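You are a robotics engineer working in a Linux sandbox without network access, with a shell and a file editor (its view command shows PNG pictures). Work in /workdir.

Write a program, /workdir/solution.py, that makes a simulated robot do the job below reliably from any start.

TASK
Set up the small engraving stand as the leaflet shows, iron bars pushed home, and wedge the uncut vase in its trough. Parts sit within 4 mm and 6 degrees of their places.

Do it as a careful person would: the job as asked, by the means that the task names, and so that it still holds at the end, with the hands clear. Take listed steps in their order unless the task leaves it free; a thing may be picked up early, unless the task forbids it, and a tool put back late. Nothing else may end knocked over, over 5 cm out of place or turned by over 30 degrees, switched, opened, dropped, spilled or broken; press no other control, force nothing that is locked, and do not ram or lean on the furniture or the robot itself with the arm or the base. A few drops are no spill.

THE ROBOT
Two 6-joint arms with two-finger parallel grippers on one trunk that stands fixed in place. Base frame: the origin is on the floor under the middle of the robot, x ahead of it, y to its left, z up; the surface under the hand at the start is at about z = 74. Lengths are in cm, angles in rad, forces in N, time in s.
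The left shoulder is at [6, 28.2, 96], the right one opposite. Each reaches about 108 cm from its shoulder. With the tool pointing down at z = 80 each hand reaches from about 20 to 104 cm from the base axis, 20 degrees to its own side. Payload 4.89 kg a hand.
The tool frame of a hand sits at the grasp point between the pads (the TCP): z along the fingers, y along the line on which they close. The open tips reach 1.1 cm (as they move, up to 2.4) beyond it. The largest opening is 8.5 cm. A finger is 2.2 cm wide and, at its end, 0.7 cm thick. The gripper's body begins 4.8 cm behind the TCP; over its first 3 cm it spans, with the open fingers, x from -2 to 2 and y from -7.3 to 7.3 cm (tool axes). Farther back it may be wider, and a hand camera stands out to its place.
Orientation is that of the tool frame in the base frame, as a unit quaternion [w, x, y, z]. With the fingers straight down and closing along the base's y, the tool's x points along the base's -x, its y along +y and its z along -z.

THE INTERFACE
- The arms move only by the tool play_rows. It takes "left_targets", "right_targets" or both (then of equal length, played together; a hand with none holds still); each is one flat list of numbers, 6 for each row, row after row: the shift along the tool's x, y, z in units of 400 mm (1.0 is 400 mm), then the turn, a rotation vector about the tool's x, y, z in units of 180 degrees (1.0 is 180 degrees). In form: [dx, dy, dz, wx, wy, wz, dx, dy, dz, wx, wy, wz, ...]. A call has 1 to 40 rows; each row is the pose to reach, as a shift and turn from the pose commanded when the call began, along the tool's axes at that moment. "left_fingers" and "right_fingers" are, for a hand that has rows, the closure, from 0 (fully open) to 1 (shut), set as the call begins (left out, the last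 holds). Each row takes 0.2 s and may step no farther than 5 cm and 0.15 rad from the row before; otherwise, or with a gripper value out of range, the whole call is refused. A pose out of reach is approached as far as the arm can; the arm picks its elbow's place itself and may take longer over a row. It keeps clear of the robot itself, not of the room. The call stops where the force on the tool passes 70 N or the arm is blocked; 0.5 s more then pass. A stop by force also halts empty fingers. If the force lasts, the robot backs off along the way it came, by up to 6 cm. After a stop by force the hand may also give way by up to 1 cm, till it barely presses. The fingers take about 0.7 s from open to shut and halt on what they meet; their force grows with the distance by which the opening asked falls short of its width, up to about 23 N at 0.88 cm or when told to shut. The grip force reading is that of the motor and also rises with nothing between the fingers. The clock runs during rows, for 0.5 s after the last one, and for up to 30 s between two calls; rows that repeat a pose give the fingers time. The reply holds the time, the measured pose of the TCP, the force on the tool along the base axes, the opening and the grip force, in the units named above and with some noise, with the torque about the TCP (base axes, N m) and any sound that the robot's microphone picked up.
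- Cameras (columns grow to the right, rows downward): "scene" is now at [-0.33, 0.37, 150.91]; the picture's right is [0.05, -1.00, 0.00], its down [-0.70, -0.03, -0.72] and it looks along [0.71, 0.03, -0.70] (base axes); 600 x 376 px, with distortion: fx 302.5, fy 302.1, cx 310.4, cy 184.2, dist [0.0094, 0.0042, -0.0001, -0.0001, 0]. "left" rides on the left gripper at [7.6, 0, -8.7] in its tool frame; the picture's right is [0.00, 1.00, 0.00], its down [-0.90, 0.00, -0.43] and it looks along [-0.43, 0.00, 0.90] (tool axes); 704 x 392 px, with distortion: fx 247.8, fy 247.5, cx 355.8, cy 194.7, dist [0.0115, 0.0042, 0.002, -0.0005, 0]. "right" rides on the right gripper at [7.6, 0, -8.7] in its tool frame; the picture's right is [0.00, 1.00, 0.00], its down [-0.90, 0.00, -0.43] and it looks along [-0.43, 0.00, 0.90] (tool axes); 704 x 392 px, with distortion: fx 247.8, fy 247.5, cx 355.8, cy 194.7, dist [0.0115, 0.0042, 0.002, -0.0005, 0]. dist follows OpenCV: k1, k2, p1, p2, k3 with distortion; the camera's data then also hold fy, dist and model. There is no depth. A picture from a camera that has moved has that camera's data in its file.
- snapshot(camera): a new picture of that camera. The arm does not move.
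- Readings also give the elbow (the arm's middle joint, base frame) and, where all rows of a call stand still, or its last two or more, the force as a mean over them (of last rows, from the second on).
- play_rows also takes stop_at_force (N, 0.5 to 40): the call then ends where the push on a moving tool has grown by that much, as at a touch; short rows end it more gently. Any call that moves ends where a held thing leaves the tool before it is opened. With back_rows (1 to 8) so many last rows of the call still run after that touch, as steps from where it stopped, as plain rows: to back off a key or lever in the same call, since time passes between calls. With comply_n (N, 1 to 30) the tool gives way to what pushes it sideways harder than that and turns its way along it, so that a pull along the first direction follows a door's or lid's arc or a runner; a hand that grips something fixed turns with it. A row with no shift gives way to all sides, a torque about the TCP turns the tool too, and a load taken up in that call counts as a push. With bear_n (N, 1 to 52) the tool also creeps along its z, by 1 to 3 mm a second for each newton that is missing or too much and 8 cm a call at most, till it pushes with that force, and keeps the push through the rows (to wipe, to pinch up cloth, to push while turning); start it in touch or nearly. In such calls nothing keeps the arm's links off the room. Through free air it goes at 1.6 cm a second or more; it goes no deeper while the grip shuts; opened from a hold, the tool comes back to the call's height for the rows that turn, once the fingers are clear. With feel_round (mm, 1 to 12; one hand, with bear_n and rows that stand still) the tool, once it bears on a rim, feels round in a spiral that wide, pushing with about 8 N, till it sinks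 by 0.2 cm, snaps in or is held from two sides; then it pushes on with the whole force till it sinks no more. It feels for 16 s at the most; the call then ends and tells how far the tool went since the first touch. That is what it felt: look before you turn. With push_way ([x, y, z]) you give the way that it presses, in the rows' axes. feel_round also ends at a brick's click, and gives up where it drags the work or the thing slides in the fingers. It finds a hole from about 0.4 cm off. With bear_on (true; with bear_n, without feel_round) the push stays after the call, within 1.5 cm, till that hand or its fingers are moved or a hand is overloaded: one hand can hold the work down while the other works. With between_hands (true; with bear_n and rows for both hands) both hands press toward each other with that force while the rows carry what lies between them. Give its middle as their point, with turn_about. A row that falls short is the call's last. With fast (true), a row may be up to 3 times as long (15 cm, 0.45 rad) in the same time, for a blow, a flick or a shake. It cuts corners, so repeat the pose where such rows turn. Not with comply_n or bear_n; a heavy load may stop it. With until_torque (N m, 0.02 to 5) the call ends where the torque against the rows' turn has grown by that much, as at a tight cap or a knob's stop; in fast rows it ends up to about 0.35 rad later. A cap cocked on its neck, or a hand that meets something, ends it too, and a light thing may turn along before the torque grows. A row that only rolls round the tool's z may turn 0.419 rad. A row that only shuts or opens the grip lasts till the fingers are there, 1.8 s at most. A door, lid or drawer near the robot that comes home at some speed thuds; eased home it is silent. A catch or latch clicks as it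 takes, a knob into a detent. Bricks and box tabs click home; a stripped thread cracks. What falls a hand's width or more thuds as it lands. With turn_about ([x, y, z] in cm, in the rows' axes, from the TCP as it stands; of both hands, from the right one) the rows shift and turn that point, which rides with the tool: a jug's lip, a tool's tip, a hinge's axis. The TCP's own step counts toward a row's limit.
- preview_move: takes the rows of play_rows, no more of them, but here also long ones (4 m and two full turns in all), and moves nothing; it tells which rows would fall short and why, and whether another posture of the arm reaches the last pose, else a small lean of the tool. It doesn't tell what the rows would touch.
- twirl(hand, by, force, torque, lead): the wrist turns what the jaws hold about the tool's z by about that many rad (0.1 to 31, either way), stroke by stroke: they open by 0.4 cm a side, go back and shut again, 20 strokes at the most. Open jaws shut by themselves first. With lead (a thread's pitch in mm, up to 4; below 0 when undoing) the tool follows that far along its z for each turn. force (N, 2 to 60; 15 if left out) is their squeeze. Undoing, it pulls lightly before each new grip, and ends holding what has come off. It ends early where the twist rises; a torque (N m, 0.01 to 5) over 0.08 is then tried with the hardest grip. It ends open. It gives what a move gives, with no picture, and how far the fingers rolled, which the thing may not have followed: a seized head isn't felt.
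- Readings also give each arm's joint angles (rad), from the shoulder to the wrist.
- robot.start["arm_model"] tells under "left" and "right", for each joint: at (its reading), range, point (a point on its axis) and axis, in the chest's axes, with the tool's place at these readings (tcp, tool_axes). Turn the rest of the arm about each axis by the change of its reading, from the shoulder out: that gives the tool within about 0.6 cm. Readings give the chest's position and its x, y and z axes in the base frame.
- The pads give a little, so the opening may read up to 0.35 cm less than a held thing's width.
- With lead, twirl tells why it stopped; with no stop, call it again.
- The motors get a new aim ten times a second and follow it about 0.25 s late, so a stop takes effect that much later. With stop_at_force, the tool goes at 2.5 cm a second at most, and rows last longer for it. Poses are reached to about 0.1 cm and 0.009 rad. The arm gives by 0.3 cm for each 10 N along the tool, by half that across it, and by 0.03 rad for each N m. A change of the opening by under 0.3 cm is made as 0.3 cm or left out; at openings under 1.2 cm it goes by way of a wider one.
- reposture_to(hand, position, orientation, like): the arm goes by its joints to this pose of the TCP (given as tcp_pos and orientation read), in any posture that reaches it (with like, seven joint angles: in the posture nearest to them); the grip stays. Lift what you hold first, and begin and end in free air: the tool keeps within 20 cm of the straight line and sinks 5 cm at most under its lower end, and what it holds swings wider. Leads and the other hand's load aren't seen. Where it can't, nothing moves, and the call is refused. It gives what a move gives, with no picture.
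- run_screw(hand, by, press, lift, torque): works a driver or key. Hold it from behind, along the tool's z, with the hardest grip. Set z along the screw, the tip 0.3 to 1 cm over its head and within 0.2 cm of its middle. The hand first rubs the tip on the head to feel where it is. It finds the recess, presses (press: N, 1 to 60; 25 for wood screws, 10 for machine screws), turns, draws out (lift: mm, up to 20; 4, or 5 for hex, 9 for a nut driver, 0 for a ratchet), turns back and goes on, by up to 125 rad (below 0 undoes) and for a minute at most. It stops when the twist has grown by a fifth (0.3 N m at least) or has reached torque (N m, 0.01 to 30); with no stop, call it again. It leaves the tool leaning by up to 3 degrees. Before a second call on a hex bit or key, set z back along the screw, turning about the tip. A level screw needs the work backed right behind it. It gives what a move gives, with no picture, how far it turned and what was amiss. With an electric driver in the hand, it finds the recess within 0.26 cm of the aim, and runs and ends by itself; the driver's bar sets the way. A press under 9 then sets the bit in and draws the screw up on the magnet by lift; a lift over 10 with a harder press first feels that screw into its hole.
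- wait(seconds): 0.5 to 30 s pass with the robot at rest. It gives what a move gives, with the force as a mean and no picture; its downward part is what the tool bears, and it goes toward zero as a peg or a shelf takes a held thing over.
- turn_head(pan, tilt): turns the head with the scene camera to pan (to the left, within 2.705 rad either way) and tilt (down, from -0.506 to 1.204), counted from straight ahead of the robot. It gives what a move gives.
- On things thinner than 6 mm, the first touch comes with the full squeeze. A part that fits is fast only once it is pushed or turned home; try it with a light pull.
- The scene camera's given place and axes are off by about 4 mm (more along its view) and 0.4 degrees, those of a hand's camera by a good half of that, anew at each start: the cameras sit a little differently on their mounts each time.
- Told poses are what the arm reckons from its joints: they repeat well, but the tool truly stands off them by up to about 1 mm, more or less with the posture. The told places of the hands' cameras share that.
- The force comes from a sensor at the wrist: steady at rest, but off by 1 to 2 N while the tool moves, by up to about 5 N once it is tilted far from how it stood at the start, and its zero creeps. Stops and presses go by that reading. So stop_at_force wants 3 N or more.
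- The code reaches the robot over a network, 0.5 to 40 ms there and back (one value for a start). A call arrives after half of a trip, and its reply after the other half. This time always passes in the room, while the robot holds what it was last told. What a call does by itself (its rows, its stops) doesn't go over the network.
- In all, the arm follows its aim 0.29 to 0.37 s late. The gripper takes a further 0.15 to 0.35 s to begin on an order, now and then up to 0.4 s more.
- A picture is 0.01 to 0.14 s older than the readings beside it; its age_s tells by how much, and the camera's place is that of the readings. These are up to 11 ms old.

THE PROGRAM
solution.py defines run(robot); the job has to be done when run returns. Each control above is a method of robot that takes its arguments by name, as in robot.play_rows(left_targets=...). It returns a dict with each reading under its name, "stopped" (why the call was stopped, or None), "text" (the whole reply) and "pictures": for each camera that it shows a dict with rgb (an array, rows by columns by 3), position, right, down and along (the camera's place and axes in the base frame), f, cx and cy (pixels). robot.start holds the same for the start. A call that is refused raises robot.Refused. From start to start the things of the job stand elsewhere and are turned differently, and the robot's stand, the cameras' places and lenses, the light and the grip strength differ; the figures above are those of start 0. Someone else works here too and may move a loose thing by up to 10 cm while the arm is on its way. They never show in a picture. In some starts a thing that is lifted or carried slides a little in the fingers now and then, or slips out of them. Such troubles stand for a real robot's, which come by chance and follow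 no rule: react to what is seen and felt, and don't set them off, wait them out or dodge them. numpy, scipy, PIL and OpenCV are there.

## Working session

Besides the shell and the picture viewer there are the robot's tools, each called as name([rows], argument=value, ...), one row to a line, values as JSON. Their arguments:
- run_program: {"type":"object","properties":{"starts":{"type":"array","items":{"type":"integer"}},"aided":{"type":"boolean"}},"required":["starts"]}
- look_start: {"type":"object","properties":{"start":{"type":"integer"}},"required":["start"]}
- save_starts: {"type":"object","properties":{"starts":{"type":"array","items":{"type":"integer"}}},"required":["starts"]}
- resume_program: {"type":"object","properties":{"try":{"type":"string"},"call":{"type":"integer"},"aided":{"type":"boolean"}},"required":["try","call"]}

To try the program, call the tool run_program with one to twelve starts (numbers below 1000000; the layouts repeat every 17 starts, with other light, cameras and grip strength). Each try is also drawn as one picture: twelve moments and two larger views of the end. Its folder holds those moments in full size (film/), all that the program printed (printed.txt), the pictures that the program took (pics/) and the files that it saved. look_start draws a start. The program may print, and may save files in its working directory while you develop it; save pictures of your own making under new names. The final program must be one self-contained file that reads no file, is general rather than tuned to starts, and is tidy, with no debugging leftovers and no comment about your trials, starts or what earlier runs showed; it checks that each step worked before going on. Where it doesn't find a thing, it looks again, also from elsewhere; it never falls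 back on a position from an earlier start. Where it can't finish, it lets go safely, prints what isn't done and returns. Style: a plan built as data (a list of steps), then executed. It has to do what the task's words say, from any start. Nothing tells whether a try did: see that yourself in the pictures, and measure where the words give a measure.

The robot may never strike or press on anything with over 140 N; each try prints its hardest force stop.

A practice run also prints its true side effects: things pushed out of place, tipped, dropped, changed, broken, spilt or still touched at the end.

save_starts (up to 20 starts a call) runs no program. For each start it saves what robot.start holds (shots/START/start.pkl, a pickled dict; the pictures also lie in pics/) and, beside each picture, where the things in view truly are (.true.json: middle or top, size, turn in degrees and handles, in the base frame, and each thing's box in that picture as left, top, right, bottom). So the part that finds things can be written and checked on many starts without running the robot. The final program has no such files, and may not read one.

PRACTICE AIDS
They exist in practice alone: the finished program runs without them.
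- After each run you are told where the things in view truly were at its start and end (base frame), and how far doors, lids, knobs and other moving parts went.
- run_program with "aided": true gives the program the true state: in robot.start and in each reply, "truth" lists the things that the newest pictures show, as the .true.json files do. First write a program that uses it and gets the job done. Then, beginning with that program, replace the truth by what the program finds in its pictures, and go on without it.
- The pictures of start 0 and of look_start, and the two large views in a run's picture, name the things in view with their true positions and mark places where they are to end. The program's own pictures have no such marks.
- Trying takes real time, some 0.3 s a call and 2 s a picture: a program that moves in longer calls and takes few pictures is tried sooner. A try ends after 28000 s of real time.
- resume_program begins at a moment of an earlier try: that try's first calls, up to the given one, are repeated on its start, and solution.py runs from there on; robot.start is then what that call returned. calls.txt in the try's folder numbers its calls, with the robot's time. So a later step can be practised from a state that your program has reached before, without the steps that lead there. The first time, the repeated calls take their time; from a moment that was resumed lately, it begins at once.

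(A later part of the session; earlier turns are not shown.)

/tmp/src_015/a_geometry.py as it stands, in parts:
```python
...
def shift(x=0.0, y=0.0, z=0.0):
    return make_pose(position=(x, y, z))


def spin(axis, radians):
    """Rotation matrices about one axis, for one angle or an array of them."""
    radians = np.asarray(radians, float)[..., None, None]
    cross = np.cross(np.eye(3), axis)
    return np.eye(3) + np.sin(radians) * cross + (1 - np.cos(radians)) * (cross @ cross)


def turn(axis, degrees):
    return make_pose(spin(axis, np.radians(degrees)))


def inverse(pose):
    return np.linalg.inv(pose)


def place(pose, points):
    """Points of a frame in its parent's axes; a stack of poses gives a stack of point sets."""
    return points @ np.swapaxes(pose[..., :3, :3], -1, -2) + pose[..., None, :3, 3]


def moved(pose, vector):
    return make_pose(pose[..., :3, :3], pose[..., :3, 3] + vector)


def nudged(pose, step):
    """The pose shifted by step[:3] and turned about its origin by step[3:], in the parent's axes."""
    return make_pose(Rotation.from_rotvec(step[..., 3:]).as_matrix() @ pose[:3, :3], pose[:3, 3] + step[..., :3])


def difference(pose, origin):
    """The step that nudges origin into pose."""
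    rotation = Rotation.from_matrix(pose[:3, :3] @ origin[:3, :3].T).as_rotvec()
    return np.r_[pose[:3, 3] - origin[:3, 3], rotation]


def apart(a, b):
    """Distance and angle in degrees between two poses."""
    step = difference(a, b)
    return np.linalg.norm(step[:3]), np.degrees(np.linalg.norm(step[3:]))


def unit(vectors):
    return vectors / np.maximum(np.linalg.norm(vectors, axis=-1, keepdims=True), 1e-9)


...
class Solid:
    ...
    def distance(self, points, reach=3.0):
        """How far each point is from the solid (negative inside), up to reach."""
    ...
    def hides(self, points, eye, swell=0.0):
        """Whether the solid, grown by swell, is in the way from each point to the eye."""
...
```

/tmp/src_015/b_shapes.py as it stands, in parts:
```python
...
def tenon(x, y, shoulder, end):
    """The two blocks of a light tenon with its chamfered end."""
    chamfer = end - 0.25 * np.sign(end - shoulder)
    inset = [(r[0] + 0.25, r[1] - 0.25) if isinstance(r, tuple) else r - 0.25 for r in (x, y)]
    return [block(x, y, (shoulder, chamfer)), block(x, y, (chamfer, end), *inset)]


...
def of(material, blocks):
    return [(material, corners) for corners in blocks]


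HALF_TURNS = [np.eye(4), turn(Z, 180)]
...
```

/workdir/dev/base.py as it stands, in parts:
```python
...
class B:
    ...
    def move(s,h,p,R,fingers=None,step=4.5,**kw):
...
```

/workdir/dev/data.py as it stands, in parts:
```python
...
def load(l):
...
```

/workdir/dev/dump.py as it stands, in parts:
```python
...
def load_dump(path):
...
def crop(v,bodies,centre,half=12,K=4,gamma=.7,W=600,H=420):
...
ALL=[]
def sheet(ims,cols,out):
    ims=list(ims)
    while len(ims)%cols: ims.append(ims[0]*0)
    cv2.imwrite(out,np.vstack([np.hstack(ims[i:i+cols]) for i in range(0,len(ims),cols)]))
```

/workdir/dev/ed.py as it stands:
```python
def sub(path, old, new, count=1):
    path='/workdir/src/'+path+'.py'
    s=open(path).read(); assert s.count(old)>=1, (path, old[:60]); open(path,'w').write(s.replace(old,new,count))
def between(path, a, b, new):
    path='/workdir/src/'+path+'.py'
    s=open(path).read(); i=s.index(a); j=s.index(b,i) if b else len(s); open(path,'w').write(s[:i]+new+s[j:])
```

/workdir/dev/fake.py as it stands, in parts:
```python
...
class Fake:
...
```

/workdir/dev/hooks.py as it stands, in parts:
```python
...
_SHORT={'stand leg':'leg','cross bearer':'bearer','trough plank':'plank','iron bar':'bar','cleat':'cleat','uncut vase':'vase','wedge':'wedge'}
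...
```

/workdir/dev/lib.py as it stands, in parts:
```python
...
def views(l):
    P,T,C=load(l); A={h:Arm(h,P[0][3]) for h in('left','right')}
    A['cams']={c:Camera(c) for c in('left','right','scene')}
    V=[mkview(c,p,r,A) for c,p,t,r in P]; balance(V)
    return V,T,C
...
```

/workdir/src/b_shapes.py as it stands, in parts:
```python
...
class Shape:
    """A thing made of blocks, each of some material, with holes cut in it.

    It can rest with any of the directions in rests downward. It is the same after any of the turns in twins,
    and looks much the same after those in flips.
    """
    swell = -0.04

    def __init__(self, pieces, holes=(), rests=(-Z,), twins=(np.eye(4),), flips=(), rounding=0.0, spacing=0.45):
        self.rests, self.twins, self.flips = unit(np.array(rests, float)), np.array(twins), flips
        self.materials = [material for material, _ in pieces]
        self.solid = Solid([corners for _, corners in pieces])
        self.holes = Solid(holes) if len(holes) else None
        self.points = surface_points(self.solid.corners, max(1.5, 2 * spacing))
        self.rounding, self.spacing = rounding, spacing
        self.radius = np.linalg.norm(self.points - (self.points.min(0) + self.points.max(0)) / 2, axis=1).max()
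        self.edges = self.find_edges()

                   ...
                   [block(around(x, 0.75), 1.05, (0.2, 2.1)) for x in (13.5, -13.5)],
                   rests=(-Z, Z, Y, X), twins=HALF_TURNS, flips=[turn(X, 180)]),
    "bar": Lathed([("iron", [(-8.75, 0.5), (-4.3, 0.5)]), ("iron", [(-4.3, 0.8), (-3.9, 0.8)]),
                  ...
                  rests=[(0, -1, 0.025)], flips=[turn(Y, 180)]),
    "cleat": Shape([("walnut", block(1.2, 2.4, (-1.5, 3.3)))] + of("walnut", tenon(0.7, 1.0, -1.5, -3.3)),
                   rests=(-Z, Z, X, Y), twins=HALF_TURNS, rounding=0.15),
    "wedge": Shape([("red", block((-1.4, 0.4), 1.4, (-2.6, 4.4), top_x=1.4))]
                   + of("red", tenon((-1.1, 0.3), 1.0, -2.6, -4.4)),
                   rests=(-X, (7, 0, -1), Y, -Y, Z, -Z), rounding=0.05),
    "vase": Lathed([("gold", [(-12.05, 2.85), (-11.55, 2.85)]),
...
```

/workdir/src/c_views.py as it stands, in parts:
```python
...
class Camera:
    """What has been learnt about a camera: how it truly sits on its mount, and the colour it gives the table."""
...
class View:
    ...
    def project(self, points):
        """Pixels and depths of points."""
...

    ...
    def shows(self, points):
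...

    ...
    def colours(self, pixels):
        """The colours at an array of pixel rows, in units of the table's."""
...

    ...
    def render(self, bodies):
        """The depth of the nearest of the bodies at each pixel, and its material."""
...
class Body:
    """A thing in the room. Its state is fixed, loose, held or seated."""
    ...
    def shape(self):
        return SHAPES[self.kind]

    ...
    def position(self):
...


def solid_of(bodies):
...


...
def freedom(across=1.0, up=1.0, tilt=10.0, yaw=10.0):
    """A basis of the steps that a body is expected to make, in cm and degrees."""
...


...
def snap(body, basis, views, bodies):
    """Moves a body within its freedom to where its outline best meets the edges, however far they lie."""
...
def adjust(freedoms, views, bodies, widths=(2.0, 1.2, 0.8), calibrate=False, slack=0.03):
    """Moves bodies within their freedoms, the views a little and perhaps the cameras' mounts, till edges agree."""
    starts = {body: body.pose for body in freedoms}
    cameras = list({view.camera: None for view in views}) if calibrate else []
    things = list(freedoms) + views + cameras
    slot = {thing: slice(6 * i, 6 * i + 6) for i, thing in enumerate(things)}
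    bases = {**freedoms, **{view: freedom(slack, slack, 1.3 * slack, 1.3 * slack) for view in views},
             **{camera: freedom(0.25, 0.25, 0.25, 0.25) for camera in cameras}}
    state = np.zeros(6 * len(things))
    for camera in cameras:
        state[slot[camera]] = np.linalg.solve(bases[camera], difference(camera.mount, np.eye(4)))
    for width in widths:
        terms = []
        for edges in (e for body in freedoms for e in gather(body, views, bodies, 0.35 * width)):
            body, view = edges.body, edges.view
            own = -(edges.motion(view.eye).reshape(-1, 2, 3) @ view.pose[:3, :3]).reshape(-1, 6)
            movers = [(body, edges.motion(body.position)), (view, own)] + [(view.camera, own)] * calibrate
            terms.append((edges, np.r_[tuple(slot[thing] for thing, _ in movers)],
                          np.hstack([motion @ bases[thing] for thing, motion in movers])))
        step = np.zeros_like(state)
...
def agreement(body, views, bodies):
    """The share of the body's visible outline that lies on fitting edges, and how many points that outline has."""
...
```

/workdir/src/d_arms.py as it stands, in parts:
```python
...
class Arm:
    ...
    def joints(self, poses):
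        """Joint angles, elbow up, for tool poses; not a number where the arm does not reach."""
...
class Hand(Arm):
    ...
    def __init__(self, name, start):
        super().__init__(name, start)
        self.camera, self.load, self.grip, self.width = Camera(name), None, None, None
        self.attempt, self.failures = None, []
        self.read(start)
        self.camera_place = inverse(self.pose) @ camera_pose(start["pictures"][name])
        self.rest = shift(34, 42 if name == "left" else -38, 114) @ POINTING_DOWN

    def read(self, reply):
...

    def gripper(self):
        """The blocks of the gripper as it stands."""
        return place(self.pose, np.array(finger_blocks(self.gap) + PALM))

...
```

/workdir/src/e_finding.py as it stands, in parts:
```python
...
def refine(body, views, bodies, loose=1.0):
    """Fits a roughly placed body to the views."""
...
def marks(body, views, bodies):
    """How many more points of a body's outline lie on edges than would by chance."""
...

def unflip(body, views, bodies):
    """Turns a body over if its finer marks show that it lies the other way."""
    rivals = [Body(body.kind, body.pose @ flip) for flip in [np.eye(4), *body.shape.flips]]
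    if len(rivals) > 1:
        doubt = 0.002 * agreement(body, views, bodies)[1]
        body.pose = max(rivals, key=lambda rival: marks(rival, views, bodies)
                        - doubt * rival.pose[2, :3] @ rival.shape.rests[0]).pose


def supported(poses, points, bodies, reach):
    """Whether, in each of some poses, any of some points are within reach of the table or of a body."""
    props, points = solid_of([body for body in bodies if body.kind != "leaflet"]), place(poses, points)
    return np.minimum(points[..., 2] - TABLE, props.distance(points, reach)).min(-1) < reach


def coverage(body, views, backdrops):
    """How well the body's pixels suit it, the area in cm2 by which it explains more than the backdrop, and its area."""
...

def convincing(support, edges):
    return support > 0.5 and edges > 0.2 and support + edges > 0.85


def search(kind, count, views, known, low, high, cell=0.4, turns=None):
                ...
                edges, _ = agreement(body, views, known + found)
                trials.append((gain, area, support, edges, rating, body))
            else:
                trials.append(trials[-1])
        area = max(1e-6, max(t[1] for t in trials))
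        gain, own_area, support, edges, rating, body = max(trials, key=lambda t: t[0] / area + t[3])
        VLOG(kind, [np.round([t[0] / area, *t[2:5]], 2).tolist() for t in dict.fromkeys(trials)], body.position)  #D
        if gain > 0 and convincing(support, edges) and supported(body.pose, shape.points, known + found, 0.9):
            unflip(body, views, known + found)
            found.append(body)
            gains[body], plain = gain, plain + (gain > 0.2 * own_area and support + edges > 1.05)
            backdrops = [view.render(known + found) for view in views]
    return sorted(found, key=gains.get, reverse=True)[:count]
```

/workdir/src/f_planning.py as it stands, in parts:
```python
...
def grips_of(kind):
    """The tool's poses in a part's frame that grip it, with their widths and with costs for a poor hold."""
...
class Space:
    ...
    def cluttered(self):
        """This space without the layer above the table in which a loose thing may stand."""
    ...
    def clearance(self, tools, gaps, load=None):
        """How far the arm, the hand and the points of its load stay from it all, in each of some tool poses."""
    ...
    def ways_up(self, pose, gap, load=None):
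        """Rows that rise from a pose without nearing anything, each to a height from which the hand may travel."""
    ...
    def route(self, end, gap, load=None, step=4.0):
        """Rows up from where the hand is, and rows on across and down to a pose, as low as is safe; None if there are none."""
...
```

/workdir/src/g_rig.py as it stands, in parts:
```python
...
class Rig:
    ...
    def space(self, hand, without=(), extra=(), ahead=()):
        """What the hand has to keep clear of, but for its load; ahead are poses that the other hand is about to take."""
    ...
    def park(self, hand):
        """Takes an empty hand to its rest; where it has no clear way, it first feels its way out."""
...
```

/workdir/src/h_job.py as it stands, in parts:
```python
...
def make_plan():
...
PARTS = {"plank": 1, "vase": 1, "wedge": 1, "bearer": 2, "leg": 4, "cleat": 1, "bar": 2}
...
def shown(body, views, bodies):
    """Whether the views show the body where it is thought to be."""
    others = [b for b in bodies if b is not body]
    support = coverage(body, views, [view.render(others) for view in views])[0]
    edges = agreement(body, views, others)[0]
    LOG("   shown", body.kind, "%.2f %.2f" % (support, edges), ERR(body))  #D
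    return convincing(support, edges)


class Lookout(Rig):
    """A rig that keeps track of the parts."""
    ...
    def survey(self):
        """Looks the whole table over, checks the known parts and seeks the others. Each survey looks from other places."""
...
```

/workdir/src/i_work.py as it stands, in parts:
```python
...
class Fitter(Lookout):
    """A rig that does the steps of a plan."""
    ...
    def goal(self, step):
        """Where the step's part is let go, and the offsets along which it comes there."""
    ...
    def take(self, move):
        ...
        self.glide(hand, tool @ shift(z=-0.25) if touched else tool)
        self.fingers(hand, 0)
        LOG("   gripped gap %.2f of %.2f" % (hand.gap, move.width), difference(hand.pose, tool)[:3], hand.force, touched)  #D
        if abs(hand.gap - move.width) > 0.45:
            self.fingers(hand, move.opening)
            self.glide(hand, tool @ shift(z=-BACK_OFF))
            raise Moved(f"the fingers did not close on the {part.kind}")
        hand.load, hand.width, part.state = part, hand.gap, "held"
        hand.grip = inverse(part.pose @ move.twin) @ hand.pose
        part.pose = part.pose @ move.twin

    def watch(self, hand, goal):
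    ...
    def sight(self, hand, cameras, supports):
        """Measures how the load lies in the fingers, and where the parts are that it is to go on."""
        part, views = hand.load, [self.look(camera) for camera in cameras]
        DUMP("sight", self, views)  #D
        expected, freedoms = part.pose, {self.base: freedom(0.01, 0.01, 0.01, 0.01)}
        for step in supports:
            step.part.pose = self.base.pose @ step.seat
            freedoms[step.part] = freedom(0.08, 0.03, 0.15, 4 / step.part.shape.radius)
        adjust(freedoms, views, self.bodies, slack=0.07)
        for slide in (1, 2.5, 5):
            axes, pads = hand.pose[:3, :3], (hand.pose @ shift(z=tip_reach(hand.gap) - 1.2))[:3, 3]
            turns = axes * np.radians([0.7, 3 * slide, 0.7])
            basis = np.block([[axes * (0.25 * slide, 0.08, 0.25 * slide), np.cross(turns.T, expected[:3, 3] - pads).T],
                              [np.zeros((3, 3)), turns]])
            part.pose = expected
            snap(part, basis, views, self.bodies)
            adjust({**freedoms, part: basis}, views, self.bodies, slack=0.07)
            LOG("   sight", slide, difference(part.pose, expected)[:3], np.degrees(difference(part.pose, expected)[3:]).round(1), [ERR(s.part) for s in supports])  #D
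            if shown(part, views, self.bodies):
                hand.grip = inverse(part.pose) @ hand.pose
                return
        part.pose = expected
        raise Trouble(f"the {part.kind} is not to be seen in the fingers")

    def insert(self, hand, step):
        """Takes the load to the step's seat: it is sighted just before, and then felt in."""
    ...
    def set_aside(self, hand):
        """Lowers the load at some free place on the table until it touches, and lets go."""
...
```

```bash
cd /workdir && cat > dev/state.py <<'E'
# a Fitter on a fake robot in the state of a dump
import sys;sys.path.insert(0,'/workdir/dev')
_a=sys.argv; sys.argv=['x']; __name__='st'
exec(open('/workdir/dev/fake.py').read()); sys.argv=_a
def state(path):
    D=pickle.load(open(path,'rb')); P,T,C=load(0)
    robot=Fake(P[0][3]|{'pictures':{c:p for c,p,_,_ in P[:3]}}); robot.w=0
    plan=make_plan(); f=Fitter(robot,plan); f.look=lambda c:None
    f.bodies=[Body(*b) for b in D['bodies']]; f.base=f.bodies[0]
    for h,(n,pose,gap,grip,load_) in zip(f.hands,D['hands']):
        robot.r[n+'_tcp_pos']=pose[:3,3]; robot.r[n+'_orientation']=np.roll(Rotation.from_matrix(pose[:3,:3]).as_quat(),1)
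        robot.r[n+'_joint angles']=np.insert(h.joints(pose),2,0); robot.r[n+'_finger_gap']=gap; robot.r.setdefault(n+'_wrist_torque',[0]*3)
        if load_: h.load,h.grip,h.width=f.bodies[load_],grip,gap
        h.read(robot.r)
    for s in plan:
        for b in f.bodies:
            if b.state=='seated' and b.kind==s.kind and apart(b.pose,f.base.pose@s.seat)[0]<2: s.part=b
    return f
E
cat > /tmp/t.py <<'E'
exec(open('/workdir/dev/state.py').read())
f=state('runs/017_start53/d150_sight.pkl'); L,R=f.hands
f.park(L); f.set_aside(R)
print(R.pose, np.degrees(R.joints(R.pose)), np.degrees(R.limits.T))
sp=f.space(R); print(sp.clearance(R.pose[None],R.gap), len(sp.ways_up(R.pose,R.gap)), f.route(R,R.rest,8.5) is None)
for d in (Z,-X,Y):
    rows=moved(R.pose,np.arange(0,30,3.)[:,None]*d); print(sp.clearance(rows,R.gap), sp.cluttered().clearance(rows,R.gap))
E
OMP_NUM_THREADS=1 python /tmp/t.py
```

```text
[[  0.39  -0.86  -0.33  58.55]
 [ -0.63  -0.51   0.59 -29.33]
 [ -0.67  -0.02  -0.74  80.79]
 [  0.     0.     0.     1.  ]] [ -14.18   32.77  102.22  102.64   60.92 -143.93] [[-164.27  -89.27   17.19  -60.27   25.   -169.27]
 [ 164.27  106.27  158.27  267.27  155.    169.27]]
[1.53] 0 True
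[1.53 1.54 1.54 1.54 1.54 1.54 1.54 1.54 1.54 1.54] [-6.5  -4.72 -1.72  1.28  1.54  1.54  1.54  1.54  1.54  1.54]
[1.53 1.67 1.83 2.01 2.21 2.44 2.71 3.   3.   3.  ] [-6.5 -6.5 -6.5 -6.5 -6.5 -6.5 -6.5 -6.5 -6.5 -6.5]
[ 1.53  2.98  2.53  2.98  3.    2.84  0.36 -1.72 -2.8  -4.35] [-6.5 -6.5 -6.5 -6.5 -6.5 -6.5 -6.5 -6.5 -6.5 -6.5]
```

```bash
cd /workdir && python - <<'E'
import sys;sys.path.insert(0,'dev')
from ed import *
sub('b_shapes','''of("walnut", tenon(0.7, 1.0, -1.5, -3.3)),
                   rests=(-Z, Z, X, Y), twins=HALF_TURNS, rounding=0.15),''','''of("pine", tenon(0.7, 1.0, -1.5, -3.3)),
                   rests=(-Z, Z, X, Y), twins=HALF_TURNS, flips=[shift(z=1.8) @ turn(X, 180)], rounding=0.15),''')
E
cat > /tmp/v.py <<'E'
import sys,glob;sys.path.insert(0,'/workdir/dev')
from dump import *
import dump
ims=[]
for f in ['d148_survey','d149_hover','d151_sight','d153_seated','d169_survey']:
    try: D,V,B=load_dump(f'runs/017_start55/{f}.pkl')
    except Exception as e: print(f,e); continue
    dump.ALL[:]=B
    c=[b for b in B if b.kind=='cleat'][0]; O=[b for b in B if b is not c]
    for flip in [np.eye(4)]+c.shape.flips:
        r=Body('cleat',c.pose@flip); bd=[v.render(O) for v in V]
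        print(f,c.position,'marks %.1f'%marks(r,V,O),np.round(agreement(r,V,O),2),np.round(coverage(r,V,bd),2))
    V=sorted([v for v in V if v.shows(c.position[None])[0] or len(V)<3],key=lambda v:np.linalg.norm(v.eye-c.position))[:2]
    for v in V: ims.append(crop(v,[c],c.position,half=7,W=400,H=360))
sheet(ims,4,'/tmp/a.png')
E
ls runs/017_start55 | tr '\n' ' '; OMP_NUM_THREADS=1 python /tmp/v.py
```

```text
calls.txt d016_survey.pkl d017_hover.pkl d018_sight.pkl d020_hover.pkl d022_sight.pkl d024_seated.pkl d025_hover.pkl d027_sight.pkl d029_seated.pkl d030_hover.pkl d032_sight.pkl d034_seated.pkl d035_hover.pkl d037_sight.pkl d039_seated.pkl d040_hover.pkl d042_sight.pkl d044_seated.pkl d045_hover.pkl d060_survey.pkl d061_hover.pkl d063_sight.pkl d065_sight.pkl d067_seated.pkl d068_hover.pkl d070_sight.pkl d072_sight.pkl d074_seated.pkl d075_hover.pkl d090_survey.pkl d091_hover.pkl d093_sight.pkl d095_sight.pkl d097_seated.pkl d112_survey.pkl d113_hover.pkl d115_sight.pkl d117_seated.pkl d132_survey.pkl d133_hover.pkl d148_survey.pkl d149_hover.pkl d151_sight.pkl d153_seated.pkl d154_hover.pkl d169_survey.pkl d170_hover.pkl d185_survey.pkl d186_hover.pkl d188_sight.pkl d190_seated.pkl d191_hover.pkl d206_survey.pkl d207_hover.pkl d209_sight.pkl d211_seated.pkl d226_survey.pkl film film.png log.txt pics printed.txt solution.py d148_survey [ 59.32 -50.3   75.2 ] marks 101.4 [  0.4 509. ] [  0.73 150.21 220.22]
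d148_survey [ 59.32 -50.3   75.2 ] marks 153.5 [  0.46 591.  ] [  0.81 187.69 226.98]
d149_hover [ 59.29 -50.18  75.17] marks 25.0 [ 0.59 64.  ] [ 0.77 14.62 19.05]
d149_hover [ 59.29 -50.18  75.17] marks 27.6 [ 0.51 88.  ] [ 0.82 15.41 19.15]
d151_sight [61.45 18.45 96.27] marks -8.1 [ 0.1 78. ] [ 0.83 13.72 25.52]
d151_sight [61.45 18.45 96.27] marks -9.9 [ 0.09 94.  ] [ 0.88 13.68 23.13]
d153_seated [61.59 18.4  92.95] marks 16.1 [  0.32 135.  ] [ 0.78 16.17 45.13]
d153_seated [61.59 18.4  92.95] marks 17.4 [  0.29 188.  ] [ 0.83 19.05 47.67]
d169_survey [61.59 18.4  92.85] marks 52.5 [  0.31 491.  ] [  0.75  56.66 229.08]
d169_survey [61.59 18.4  92.85] marks 55.3 [  0.28 668.  ] [  0.79  64.74 232.93]
```

View /tmp/a.png

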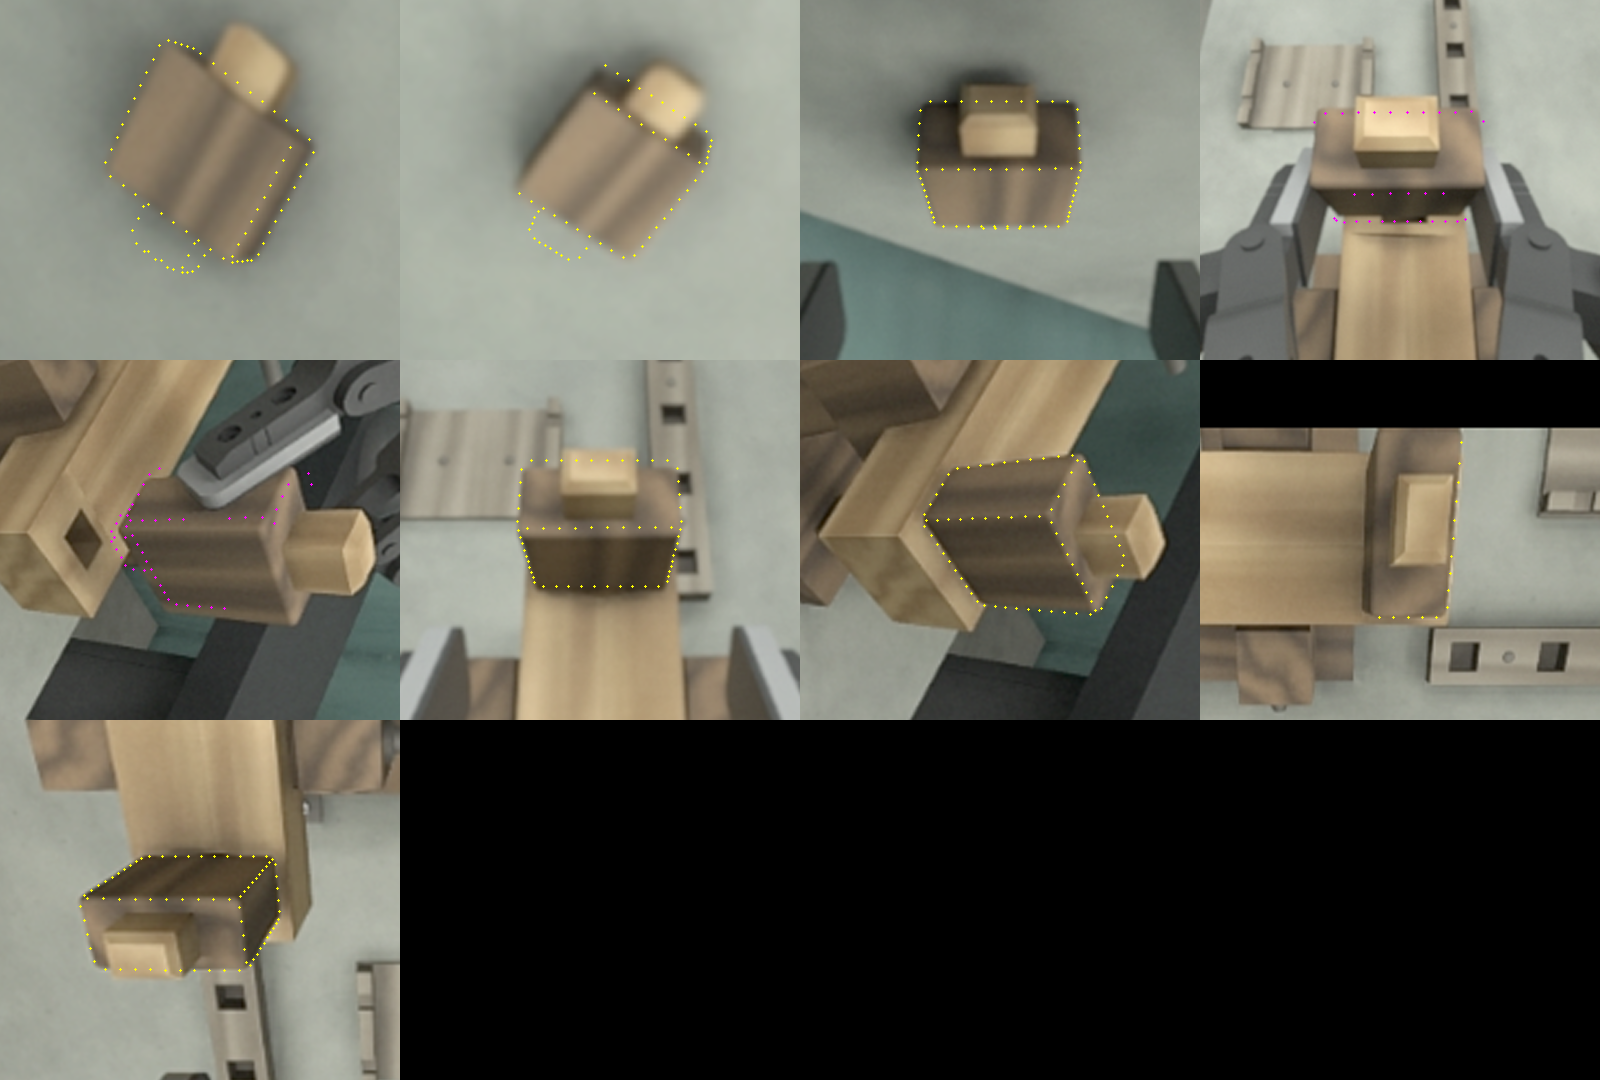

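```bash
cd /workdir && python - <<'E'
import sys;sys.path.insert(0,'dev')
from ed import *
sub('b_shapes','''    and looks much the same after those in flips.
    """''','''    and looks much the same after those in flips, but for its pits: dark spots, each a point, a normal and a radius.
    """''')
sub('b_shapes','''flips=(), rounding=0.0, spacing=0.45):
        self.rests, self.twins, self.flips = unit(np.array(rests, float)), np.array(twins), flips''',
'''flips=(), pits=(), rounding=0.0, spacing=0.45):
        self.rests, self.twins, self.flips, self.pits = unit(np.array(rests, float)), np.array(twins), flips, pits''')
sub('b_shapes','''rests=(-Z, Z, Y, X), twins=HALF_TURNS, flips=[turn(X, 180)]),''',
'''rests=(-Z, Z, Y, X), twins=HALF_TURNS, flips=[turn(X, 180)],
                   pits=[((side * x, y, z), normal, radius) for side in (1, -1) for x, y, z, normal, radius in (
                       (13.5, 0, 2.1, Z, 1.05), (8.5, 0, -2.1, -Z, 0.5), (8.5, 2.8, -0.4, Y, 0.6), (8.5, -2.8, -0.4, -Y, 0.6))]),''')
sub('b_shapes','''rests=(-X, (7, 0, -1), Y, -Y, Z, -Z), rounding=0.05),''',
'''rests=(-X, (7, 0, -1), Y, -Y, Z, -Z), rounding=0.05,
                   flips=[shift(-0.31) @ turn(unit(Z + X / 14), 180) @ shift(0.31), shift(-0.8) @ turn(Z, 180)]),''')
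sub('e_finding','''def unflip(''','''def pitting(body, views, bodies):
    """How much darker than their rims the body's pits look, beyond what grain would do, summed over the views."""
    others, total = solid_of([b for b in bodies if b is not body]), 0.0
    for (point, normal, radius), view in itertools.product(body.shape.pits, views):
        rim = spin(normal, np.radians(np.arange(0, 360, 90))) @ X * (radius + 0.55)
        points = place(body.pose, point + np.r_[[0 * X], rim])
        rays = unit(view.eye - points)
        if rays[0] @ body.pose[:3, :3] @ normal > 0.35 and view.shows(points).all() and not others.hides(points + 0.3 * rays, view.eye).any():
            tones = np.log(view.colours(view.project(points)[0][None])[0].mean(1) + 0.05)
            total += np.clip(np.median(tones[1:]) - tones[0], 0, 0.7) - 0.2
    return total


def unflip(''')
E
cat > /tmp/flip.py <<'E'
import sys,glob;sys.path.insert(0,'/workdir/dev')
from dump import *
import pickle
out=[]
runs=sys.argv[2:]
for r in runs:
  ns=0
  for f in sorted(glob.glob(f'runs/{r}/d*.pkl')):
    tag=f.split('_')[-1][:-4]
    D=pickle.load(open(f,'rb'))
    if tag=='survey':
        ns+=1
        if not(ns in(1,3) or f==sorted(glob.glob(f'runs/{r}/d*survey.pkl'))[-1] or r in('017_start50','017_start55')): continue
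    B=[Body(*b) for b in D['bodies']]
    hands=[h[1] for h in D['hands']]
    if tag=='survey': C=[b for b in B if b.shape.flips]
    elif tag=='sight': C=[b for b in B if b.state=='held']
    else:
        name=D['views'][0]['name']; h=[h[1] for h in D['hands'] if h[0]==name][0]; tip=(h@shift(z=8.5))[:3,3]
        C=[min([b for b in B if b.kind in PARTS and b.state==('loose' if tag=='hover' else 'seated')],key=lambda b:solid_of([b]).distance(tip[None],20)[0])]
    C=[B.index(c) for c in C if c.shape.flips]
    if not C: continue
    D,V,B=load_dump(f)
    for c in [B[i] for i in C]:
        O=[b for b in B if b is not c]
        if tag in('sight','seated'):
            basis=freedom(.3,.3,15/c.shape.radius,15/c.shape.radius); snap(c,basis,V,O); adjust({c:basis},V,B,slack=.07)
        bd=[v.render(O) for v in V]; row=[]
        for flip in [np.eye(4)]+list(c.shape.flips):
            q=Body(c.kind,c.pose@flip); row.append((marks(q,V,O),coverage(q,V,bd)[1],pitting(q,V,O),agreement(q,V,O)[1]))
        out.append((f,tag,c.kind,c.state,np.array(row)))
pickle.dump(out,open(sys.argv[1],'wb'))
E
export OMP_NUM_THREADS=1; (timeout 570 python /tmp/flip.py /tmp/f1.pkl 017_start{48,49,50,51,52,53} & timeout 570 python /tmp/flip.py /tmp/f2.pkl 017_start{54,55,56,57,58,59}; wait); ls -la /tmp/f1.pkl /tmp/f2.pkl
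```

```text
-rw-r--r-- 1 agent agent 47535 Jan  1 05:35 /tmp/f1.pkl
-rw-r--r-- 1 agent agent 37185 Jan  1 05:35 /tmp/f2.pkl
```

```bash
cd /workdir && cat > /tmp/st.py <<'E'
import pickle,numpy as np,collections
np.set_printoptions(suppress=True,precision=1,linewidth=200)
R=pickle.load(open('/tmp/f1.pkl','rb'))+pickle.load(open('/tmp/f2.pkl','rb'))
G=collections.defaultdict(list)
for f,tag,k,st,row in R:
    n=int(f.split('/d')[-1][:3])
    bad=(k=='cleat' and 'start55' in f and n>=148) or (k=='plank' and 'start50' in f and n>=104)
    if bad: print('BAD?',f[9:],k,st,(row[1]-row[0])[:3],row[0,3]); continue
    for i in range(1,len(row)): G[k,i,tag,st].append(np.r_[(row[i]-row[0])[:3],row[0,3]])
for key in sorted(G):
    a=np.array(G[key]); print(key,len(a),'marks med/max',np.median(a[:,0]).round(1),a[:,0].max().round(1),'gain',np.median(a[:,1]).round(1),a[:,1].max().round(1),'pit',np.median(a[:,2]).round(1),a[:,2].max().round(1),'n',np.median(a[:,3]))
E
python /tmp/st.py
```

```text
BAD? start50/d104_survey.pkl plank loose [-22.5   0.    3.3] 1696.0
BAD? start50/d105_hover.pkl plank loose [-1.3  0.   0.4] 138.0
BAD? start50/d120_survey.pkl plank loose [-2.8  0.   6.1] 1646.0
BAD? start50/d141_survey.pkl plank loose [13.2  0.  12.5] 2020.0
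BAD? start50/d162_survey.pkl plank loose [13.7  0.  16.6] 2105.0
BAD? start50/d173_hover.pkl plank loose [0.7 0.  0.1] 136.0
BAD? start50/d175_sight.pkl plank held [2.7 0.  1.6] 301.0
BAD? start50/d178_hover.pkl plank loose [2.3 0.  0.7] 132.0
BAD? start50/d180_sight.pkl plank held [4.9 0.  2.4] 283.0
BAD? start50/d182_seated.pkl plank seated [6.9 0.  2.1] 376.0
BAD? start50/d210_survey.pkl plank loose [35.   0.   8.1] 1750.0
BAD? start50/d211_hover.pkl plank loose [0.8 0.  0.9] 108.0
BAD? start50/d213_sight.pkl plank held [4.5 0.  2.1] 256.0
BAD? start50/d215_seated.pkl plank seated [5.8 0.  2.2] 346.0
BAD? start50/d243_survey.pkl plank seated [38.8  0.  -0.1] 2213.0
BAD? start50/d259_survey.pkl plank seated [43.2  0.   0.5] 2304.0
BAD? start50/d289_survey.pkl plank seated [34.7  0.  -0.3] 1763.0
BAD? start50/d317_survey.pkl plank loose [39.8  0.   1.7] 2170.0
BAD? start50/d318_hover.pkl plank loose [0. 0. 0.] 105.0
BAD? start50/d320_sight.pkl plank held [4.4 0.  2.1] 255.0
BAD? start50/d322_sight.pkl plank held [4.5 0.  2.1] 254.0
BAD? start50/d324_seated.pkl plank seated [5.9 0.  2.2] 346.0
BAD? start50/d356_survey.pkl plank loose [44.8  0.  11.7] 2223.0
BAD? start50/d357_hover.pkl plank loose [0.  0.  0.8] 102.0
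BAD? start50/d359_sight.pkl plank held [4.5 0.  2.1] 254.0
BAD? start50/d361_seated.pkl plank seated [5.4 0.  2.2] 334.0
BAD? start50/d389_survey.pkl plank seated [36.4  0.   8.2] 1763.0
BAD? start55/d148_survey.pkl cleat loose [52.1 37.5  0. ] 509.0
BAD? start55/d149_hover.pkl cleat loose [2.6 0.8 0. ] 64.0
BAD? start55/d151_sight.pkl cleat held [-5.3 -0.9  0. ] 85.0
BAD? start55/d153_seated.pkl cleat seated [1.3 3.4 0. ] 135.0
BAD? start55/d169_survey.pkl cleat seated [2.8 8.1 0. ] 491.0
BAD? start55/d185_survey.pkl cleat seated [-1.7  4.2  0. ] 373.0
BAD? start55/d206_survey.pkl cleat seated [5.2 3.9 0. ] 297.0
BAD? start55/d226_survey.pkl cleat seated [-11.5   6.3   0. ] 364.0
('bar', 1, 'hover', 'loose') 34 marks med/max -7.6 -1.1 gain -0.5 -0.1 pit 0.0 0.0 n 113.0
('bar', 1, 'seated', 'seated') 22 marks med/max 0.6 5.2 gain 0.1 0.3 pit 0.0 0.0 n 124.0
('bar', 1, 'sight', 'held') 71 marks med/max -9.4 -1.8 gain -0.3 0.1 pit 0.0 0.0 n 127.0
('bar', 1, 'survey', 'loose') 63 marks med/max -49.7 -16.5 gain -1.8 -0.0 pit 0.0 0.0 n 798.0
('bar', 1, 'survey', 'seated') 45 marks med/max 1.5 10.2 gain -1.0 -0.4 pit 0.0 0.0 n 302.0
('cleat', 1, 'hover', 'loose') 12 marks med/max -4.8 -2.6 gain -1.4 -0.7 pit 0.0 0.0 n 56.5
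('cleat', 1, 'seated', 'seated') 10 marks med/max -14.4 -7.3 gain -3.0 -0.7 pit 0.0 0.0 n 130.0
('cleat', 1, 'sight', 'held') 22 marks med/max -8.6 -2.0 gain -1.8 -0.1 pit 0.0 0.0 n 73.5
('cleat', 1, 'survey', 'loose') 40 marks med/max -62.5 -19.8 gain -17.6 -3.9 pit 0.0 0.0 n 623.0
('cleat', 1, 'survey', 'seated') 9 marks med/max -21.5 -18.3 gain -7.2 -6.1 pit 0.0 0.0 n 309.0
('plank', 1, 'hover', 'loose') 12 marks med/max 0.0 0.3 gain 0.0 0.0 pit -0.3 -0.1 n 99.0
('plank', 1, 'seated', 'seated') 11 marks med/max -0.9 1.2 gain 0.0 0.0 pit -1.7 -1.5 n 353.0
('plank', 1, 'sight', 'held') 12 marks med/max -1.1 0.6 gain 0.0 0.0 pit -2.1 -1.8 n 274.0
('plank', 1, 'survey', 'loose') 17 marks med/max -14.0 -10.7 gain 0.0 0.0 pit -13.7 -12.5 n 2142.0
('plank', 1, 'survey', 'seated') 26 marks med/max 1.5 8.0 gain 0.0 0.0 pit -6.5 0.0 n 1726.0
('wedge', 1, 'hover', 'loose') 24 marks med/max -9.1 -0.4 gain -0.6 -0.2 pit 0.0 0.0 n 66.0
('wedge', 1, 'seated', 'seated') 11 marks med/max -11.3 0.2 gain -0.1 0.0 pit 0.0 0.0 n 94.0
('wedge', 1, 'sight', 'held') 34 marks med/max -8.4 -5.1 gain -0.4 -0.1 pit 0.0 0.0 n 64.0
('wedge', 1, 'survey', 'loose') 44 marks med/max -47.3 -25.5 gain -3.8 -1.7 pit 0.0 0.0 n 629.5
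('wedge', 1, 'survey', 'seated') 10 marks med/max -11.2 1.4 gain 0.3 0.9 pit 0.0 0.0 n 341.5
('wedge', 2, 'hover', 'loose') 24 marks med/max -16.5 -0.4 gain -1.2 1.6 pit 0.0 0.0 n 66.0
('wedge', 2, 'seated', 'seated') 11 marks med/max -37.1 -2.0 gain -4.2 -2.3 pit 0.0 0.0 n 94.0
('wedge', 2, 'sight', 'held') 34 marks med/max -21.1 -4.8 gain -3.1 0.1 pit 0.0 0.0 n 64.0
('wedge', 2, 'survey', 'loose') 44 marks med/max -93.0 -61.2 gain -10.7 -5.8 pit 0.0 0.0 n 629.5
('wedge', 2, 'survey', 'seated') 10 marks med/max -45.5 -5.5 gain -9.6 -5.3 pit 0.0 0.0 n 341.5
```

```bash
cd /workdir && cp -r src /tmp/src_before6 && python - <<'E'
import sys;sys.path.insert(0,'dev')
from ed import *
between('e_finding','def unflip(','def supported(','')
sub('e_finding','''def convincing(support, edges):''','''def flipped(body, views, bodies, margin):
    """The body's pose turned over, if its finer marks speak for that by some margin."""
    if not body.shape.flips:
        return None
    others = [b for b in bodies if b is not body]
    backdrops = [view.render(others) for view in views]
    rivals = [Body(body.kind, body.pose @ flip) for flip in [np.eye(4), *body.shape.flips]]
    scores = [marks(rival, views, others) + 3 * coverage(rival, views, backdrops)[1] + 12 * pitting(rival, views, others)
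              for rival in rivals]
    scores[0] += margin * (4 + 0.03 * agreement(body, views, others)[1])
    return rivals[np.argmax(scores)].pose if np.argmax(scores) else None


def convincing(support, edges):''')
sub('e_finding','''            unflip(body, views, known + found)
''','''            other_way = flipped(body, views, known + found, 0)
            if other_way is not None:
                body.pose = other_way
                refine(body, views, known + found, 0.5)
''')
sub('h_job','''    return convincing(support, edges)


class''','''    if flipped(body, views, others, 1) is not None: LOG("   FLIPPED", body.kind)  #D
    return convincing(support, edges) and flipped(body, views, others, 1) is None


class''')
sub('c_views','''    for camera in cameras:
        state[slot[camera]] = np.linalg.solve(bases[camera], difference(camera.mount, np.eye(4)))
''','''    for thing, offset in [(view, view.slip) for view in views] + [(camera, camera.mount) for camera in cameras]:
        state[slot[thing]] = np.linalg.solve(bases[thing], difference(offset, np.eye(4)))
''')
sub('d_arms','''        self.camera, self.load, self.grip, self.width = Camera(name), None, None, None
''','''        self.camera, self.load, self.width = Camera(name), None, None
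        self.grip = self.planned_grip = None
''')
sub('d_arms','''    def gripper(self):''','''    def centred_load(self):
        """The load's pose, with only such slip from the planned grip as flat pads allow."""
        slip = difference(inverse(self.planned_grip) @ self.grip, np.eye(4)) * (1, 0, 1, 0, 1, 0)
        return self.pose @ inverse(self.planned_grip @ nudged(np.eye(4), slip))

    def gripper(self):''')
sub('i_work','''        hand.grip = inverse(part.pose @ move.twin) @ hand.pose
        part.pose = part.pose @ move.twin
''','''        hand.grip, hand.planned_grip = inverse(part.pose @ move.twin) @ hand.pose, move.grip
        part.pose = hand.centred_load()
        hand.grip = inverse(part.pose) @ hand.pose
''')
sub('i_work','''        expected, freedoms = part.pose, {self.base: freedom(0.01, 0.01, 0.01, 0.01)}
''','''        freedoms = {self.base: freedom(0.01, 0.01, 0.01, 0.01)}
''')
sub('i_work','''        adjust(freedoms, views, self.bodies, slack=0.07)
        for slide in (1, 2.5, 5):''','''        adjust(freedoms, views, self.bodies, slack=0.07)
        expected = views[0].pose @ inverse(views[0].told @ hand.camera.mount) @ hand.centred_load()
        for slide in (1, 2.5, 5):''')
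sub('i_work','(0.25 * slide, 0.08, 0.25 * slide)','(0.25 * slide, 0.03, 0.25 * slide)')
E
cat > dev/t_sight.py <<'E'
# in-hand estimate against truth, on saved sight dumps:  t_sight.py SRC OUT runs...
import sys,glob,pickle;sys.path.insert(0,'/workdir/dev')
SRC,OUT,runs=sys.argv[1],sys.argv[2],sys.argv[3:]
exec(open('/workdir/dev/state.py').read())
for _f in sorted(glob.glob(SRC+'/[a-y]_*.py')): exec(compile(open(_f).read(),_f,'exec'))
exec(open('/workdir/dev/dump.py').read().split('from lib import *')[1])
LOG=lambda *a:0
shown=lambda *a:True
import os
if os.environ.get('PATCH'): exec(open(os.environ['PATCH']).read())
out=[]
for r in runs:
    prev=None
    for p in sorted(glob.glob(f'runs/{r}/d*.pkl')):
        first,prev=prev!='sight',p.split('_')[-1][:-4]
        if prev!='sight' or not first: continue
        D,V,B=load_dump(p); f=state(p); h=[h for h in f.hands if h.load][0]; part=h.load
        C=np.r_[np.round((f.base.position[0]-1.5)/5)*5+1.5,np.round(f.base.position[1]/5)*5,74]
        S=[s for s in f.plan if s.kind==part.kind and not s.part and apart(moved(f.goal(s)[0],f.goal(s)[1][0]),part.pose)[0]<1.5]
        T={t['name']:0 for t in D['truth']}; tr=lambda b:min([np.array(t['centre']) for t in D['truth'] if _SHORT.get(t['name'])==b.kind]+[np.zeros(3)],key=lambda c:np.linalg.norm(c-b.position))
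        if not S or len(V)<2 or np.linalg.norm(tr(part)-part.position)>1 or not all(f.steps[n].part for n in S[0].on): continue
        s=S[0]; G=grips_of(part.kind)[0]; h.planned_grip=G[np.abs(G-h.grip).sum((1,2)).argmin()]
        h.camera=V[0].camera; it=iter(V); f.look=lambda c:next(it)
        before=part.position.copy()
        f.sight(h,[0,1],[f.steps[n] for n in s.on])
        ref=(f.steps[s.on[0]].part.position-tr(f.steps[s.on[0]].part)) if len(s.on)==1 else f.base.position-C
        if np.linalg.norm(ref)>1: continue
        out.append((p,part.kind,part.position-tr(part)-ref,before-tr(part)-(f.base.position-C),h.pose[:3,1]))
pickle.dump(out,open(OUT,'wb'))
E
cat > dev/t_sight_sum.py <<'E'
import pickle,sys,numpy as np
np.set_printoptions(suppress=True,precision=3,linewidth=200)
for f in sys.argv[1:]:
    R=pickle.load(open(f,'rb')); print(f)
    for k in('leg','bearer','plank','bar','cleat','vase','wedge'):
        e=np.array([r[2] for r in R if r[1]==k]); b=np.array([r[3] for r in R if r[1]==k])
        if len(e): print(' %-7s'%k,len(e),'mean',e.mean(0),'sd',e.std(0),'max',np.abs(e-e.mean(0)).max(0),' | unfitted sd',b.std(0))
E
export OMP_NUM_THREADS=1; R=$(cd runs; ls -d 017_* 015_*); (timeout 570 python dev/t_sight.py /tmp/src_before6 /tmp/s_old.pkl $R & timeout 570 python dev/t_sight.py src /tmp/s_new.pkl $R; wait); python dev/t_sight_sum.py /tmp/s_old.pkl /tmp/s_new.pkl
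```

```text
/tmp/s_old.pkl
 leg     97 mean [0.009 0.    0.054] sd [0.052 0.041 0.054] max [0.126 0.099 0.201]  | unfitted sd [0.082 0.073 0.099]
 bearer  47 mean [0.017 0.023 0.072] sd [0.038 0.054 0.04 ] max [0.081 0.127 0.09 ]  | unfitted sd [0.096 0.074 0.202]
 plank   27 mean [0.022 0.029 0.089] sd [0.029 0.036 0.029] max [0.061 0.071 0.062]  | unfitted sd [0.055 0.178 0.212]
 bar     57 mean [-0.091  0.009  0.035] sd [0.066 0.056 0.056] max [0.195 0.149 0.168]  | unfitted sd [0.069 0.061 0.131]
 cleat   19 mean [0.033 0.015 0.024] sd [0.071 0.043 0.042] max [0.168 0.107 0.098]  | unfitted sd [0.08  0.066 0.244]
 vase    32 mean [ 0.037 -0.025  0.058] sd [0.067 0.064 0.054] max [0.156 0.133 0.126]  | unfitted sd [0.056 0.171 0.177]
 wedge   21 mean [ 0.048 -0.01  -0.02 ] sd [0.064 0.052 0.094] max [0.145 0.129 0.197]  | unfitted sd [0.073 0.052 0.109]
/tmp/s_new.pkl
 leg     97 mean [ 0.016 -0.019  0.055] sd [0.057 0.046 0.062] max [0.182 0.155 0.217]  | unfitted sd [0.082 0.073 0.099]
 bearer  47 mean [0.017 0.006 0.073] sd [0.038 0.048 0.041] max [0.08  0.12  0.112]  | unfitted sd [0.096 0.074 0.202]
 plank   27 mean [0.022 0.031 0.089] sd [0.04  0.036 0.031] max [0.083 0.076 0.06 ]  | unfitted sd [0.055 0.178 0.212]
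 bar     57 mean [-0.092 -0.018  0.05 ] sd [0.09  0.064 0.067] max [0.329 0.22  0.201]  | unfitted sd [0.069 0.061 0.131]
 cleat   19 mean [0.029 0.013 0.027] sd [0.067 0.05  0.042] max [0.168 0.107 0.099]  | unfitted sd [0.08  0.066 0.244]
 vase    32 mean [ 0.039 -0.027  0.056] sd [0.053 0.063 0.053] max [0.105 0.165 0.127]  | unfitted sd [0.056 0.171 0.177]
 wedge   21 mean [ 0.033 -0.013 -0.013] sd [0.064 0.048 0.089] max [0.144 0.116 0.198]  | unfitted sd [0.073 0.052 0.109]
```

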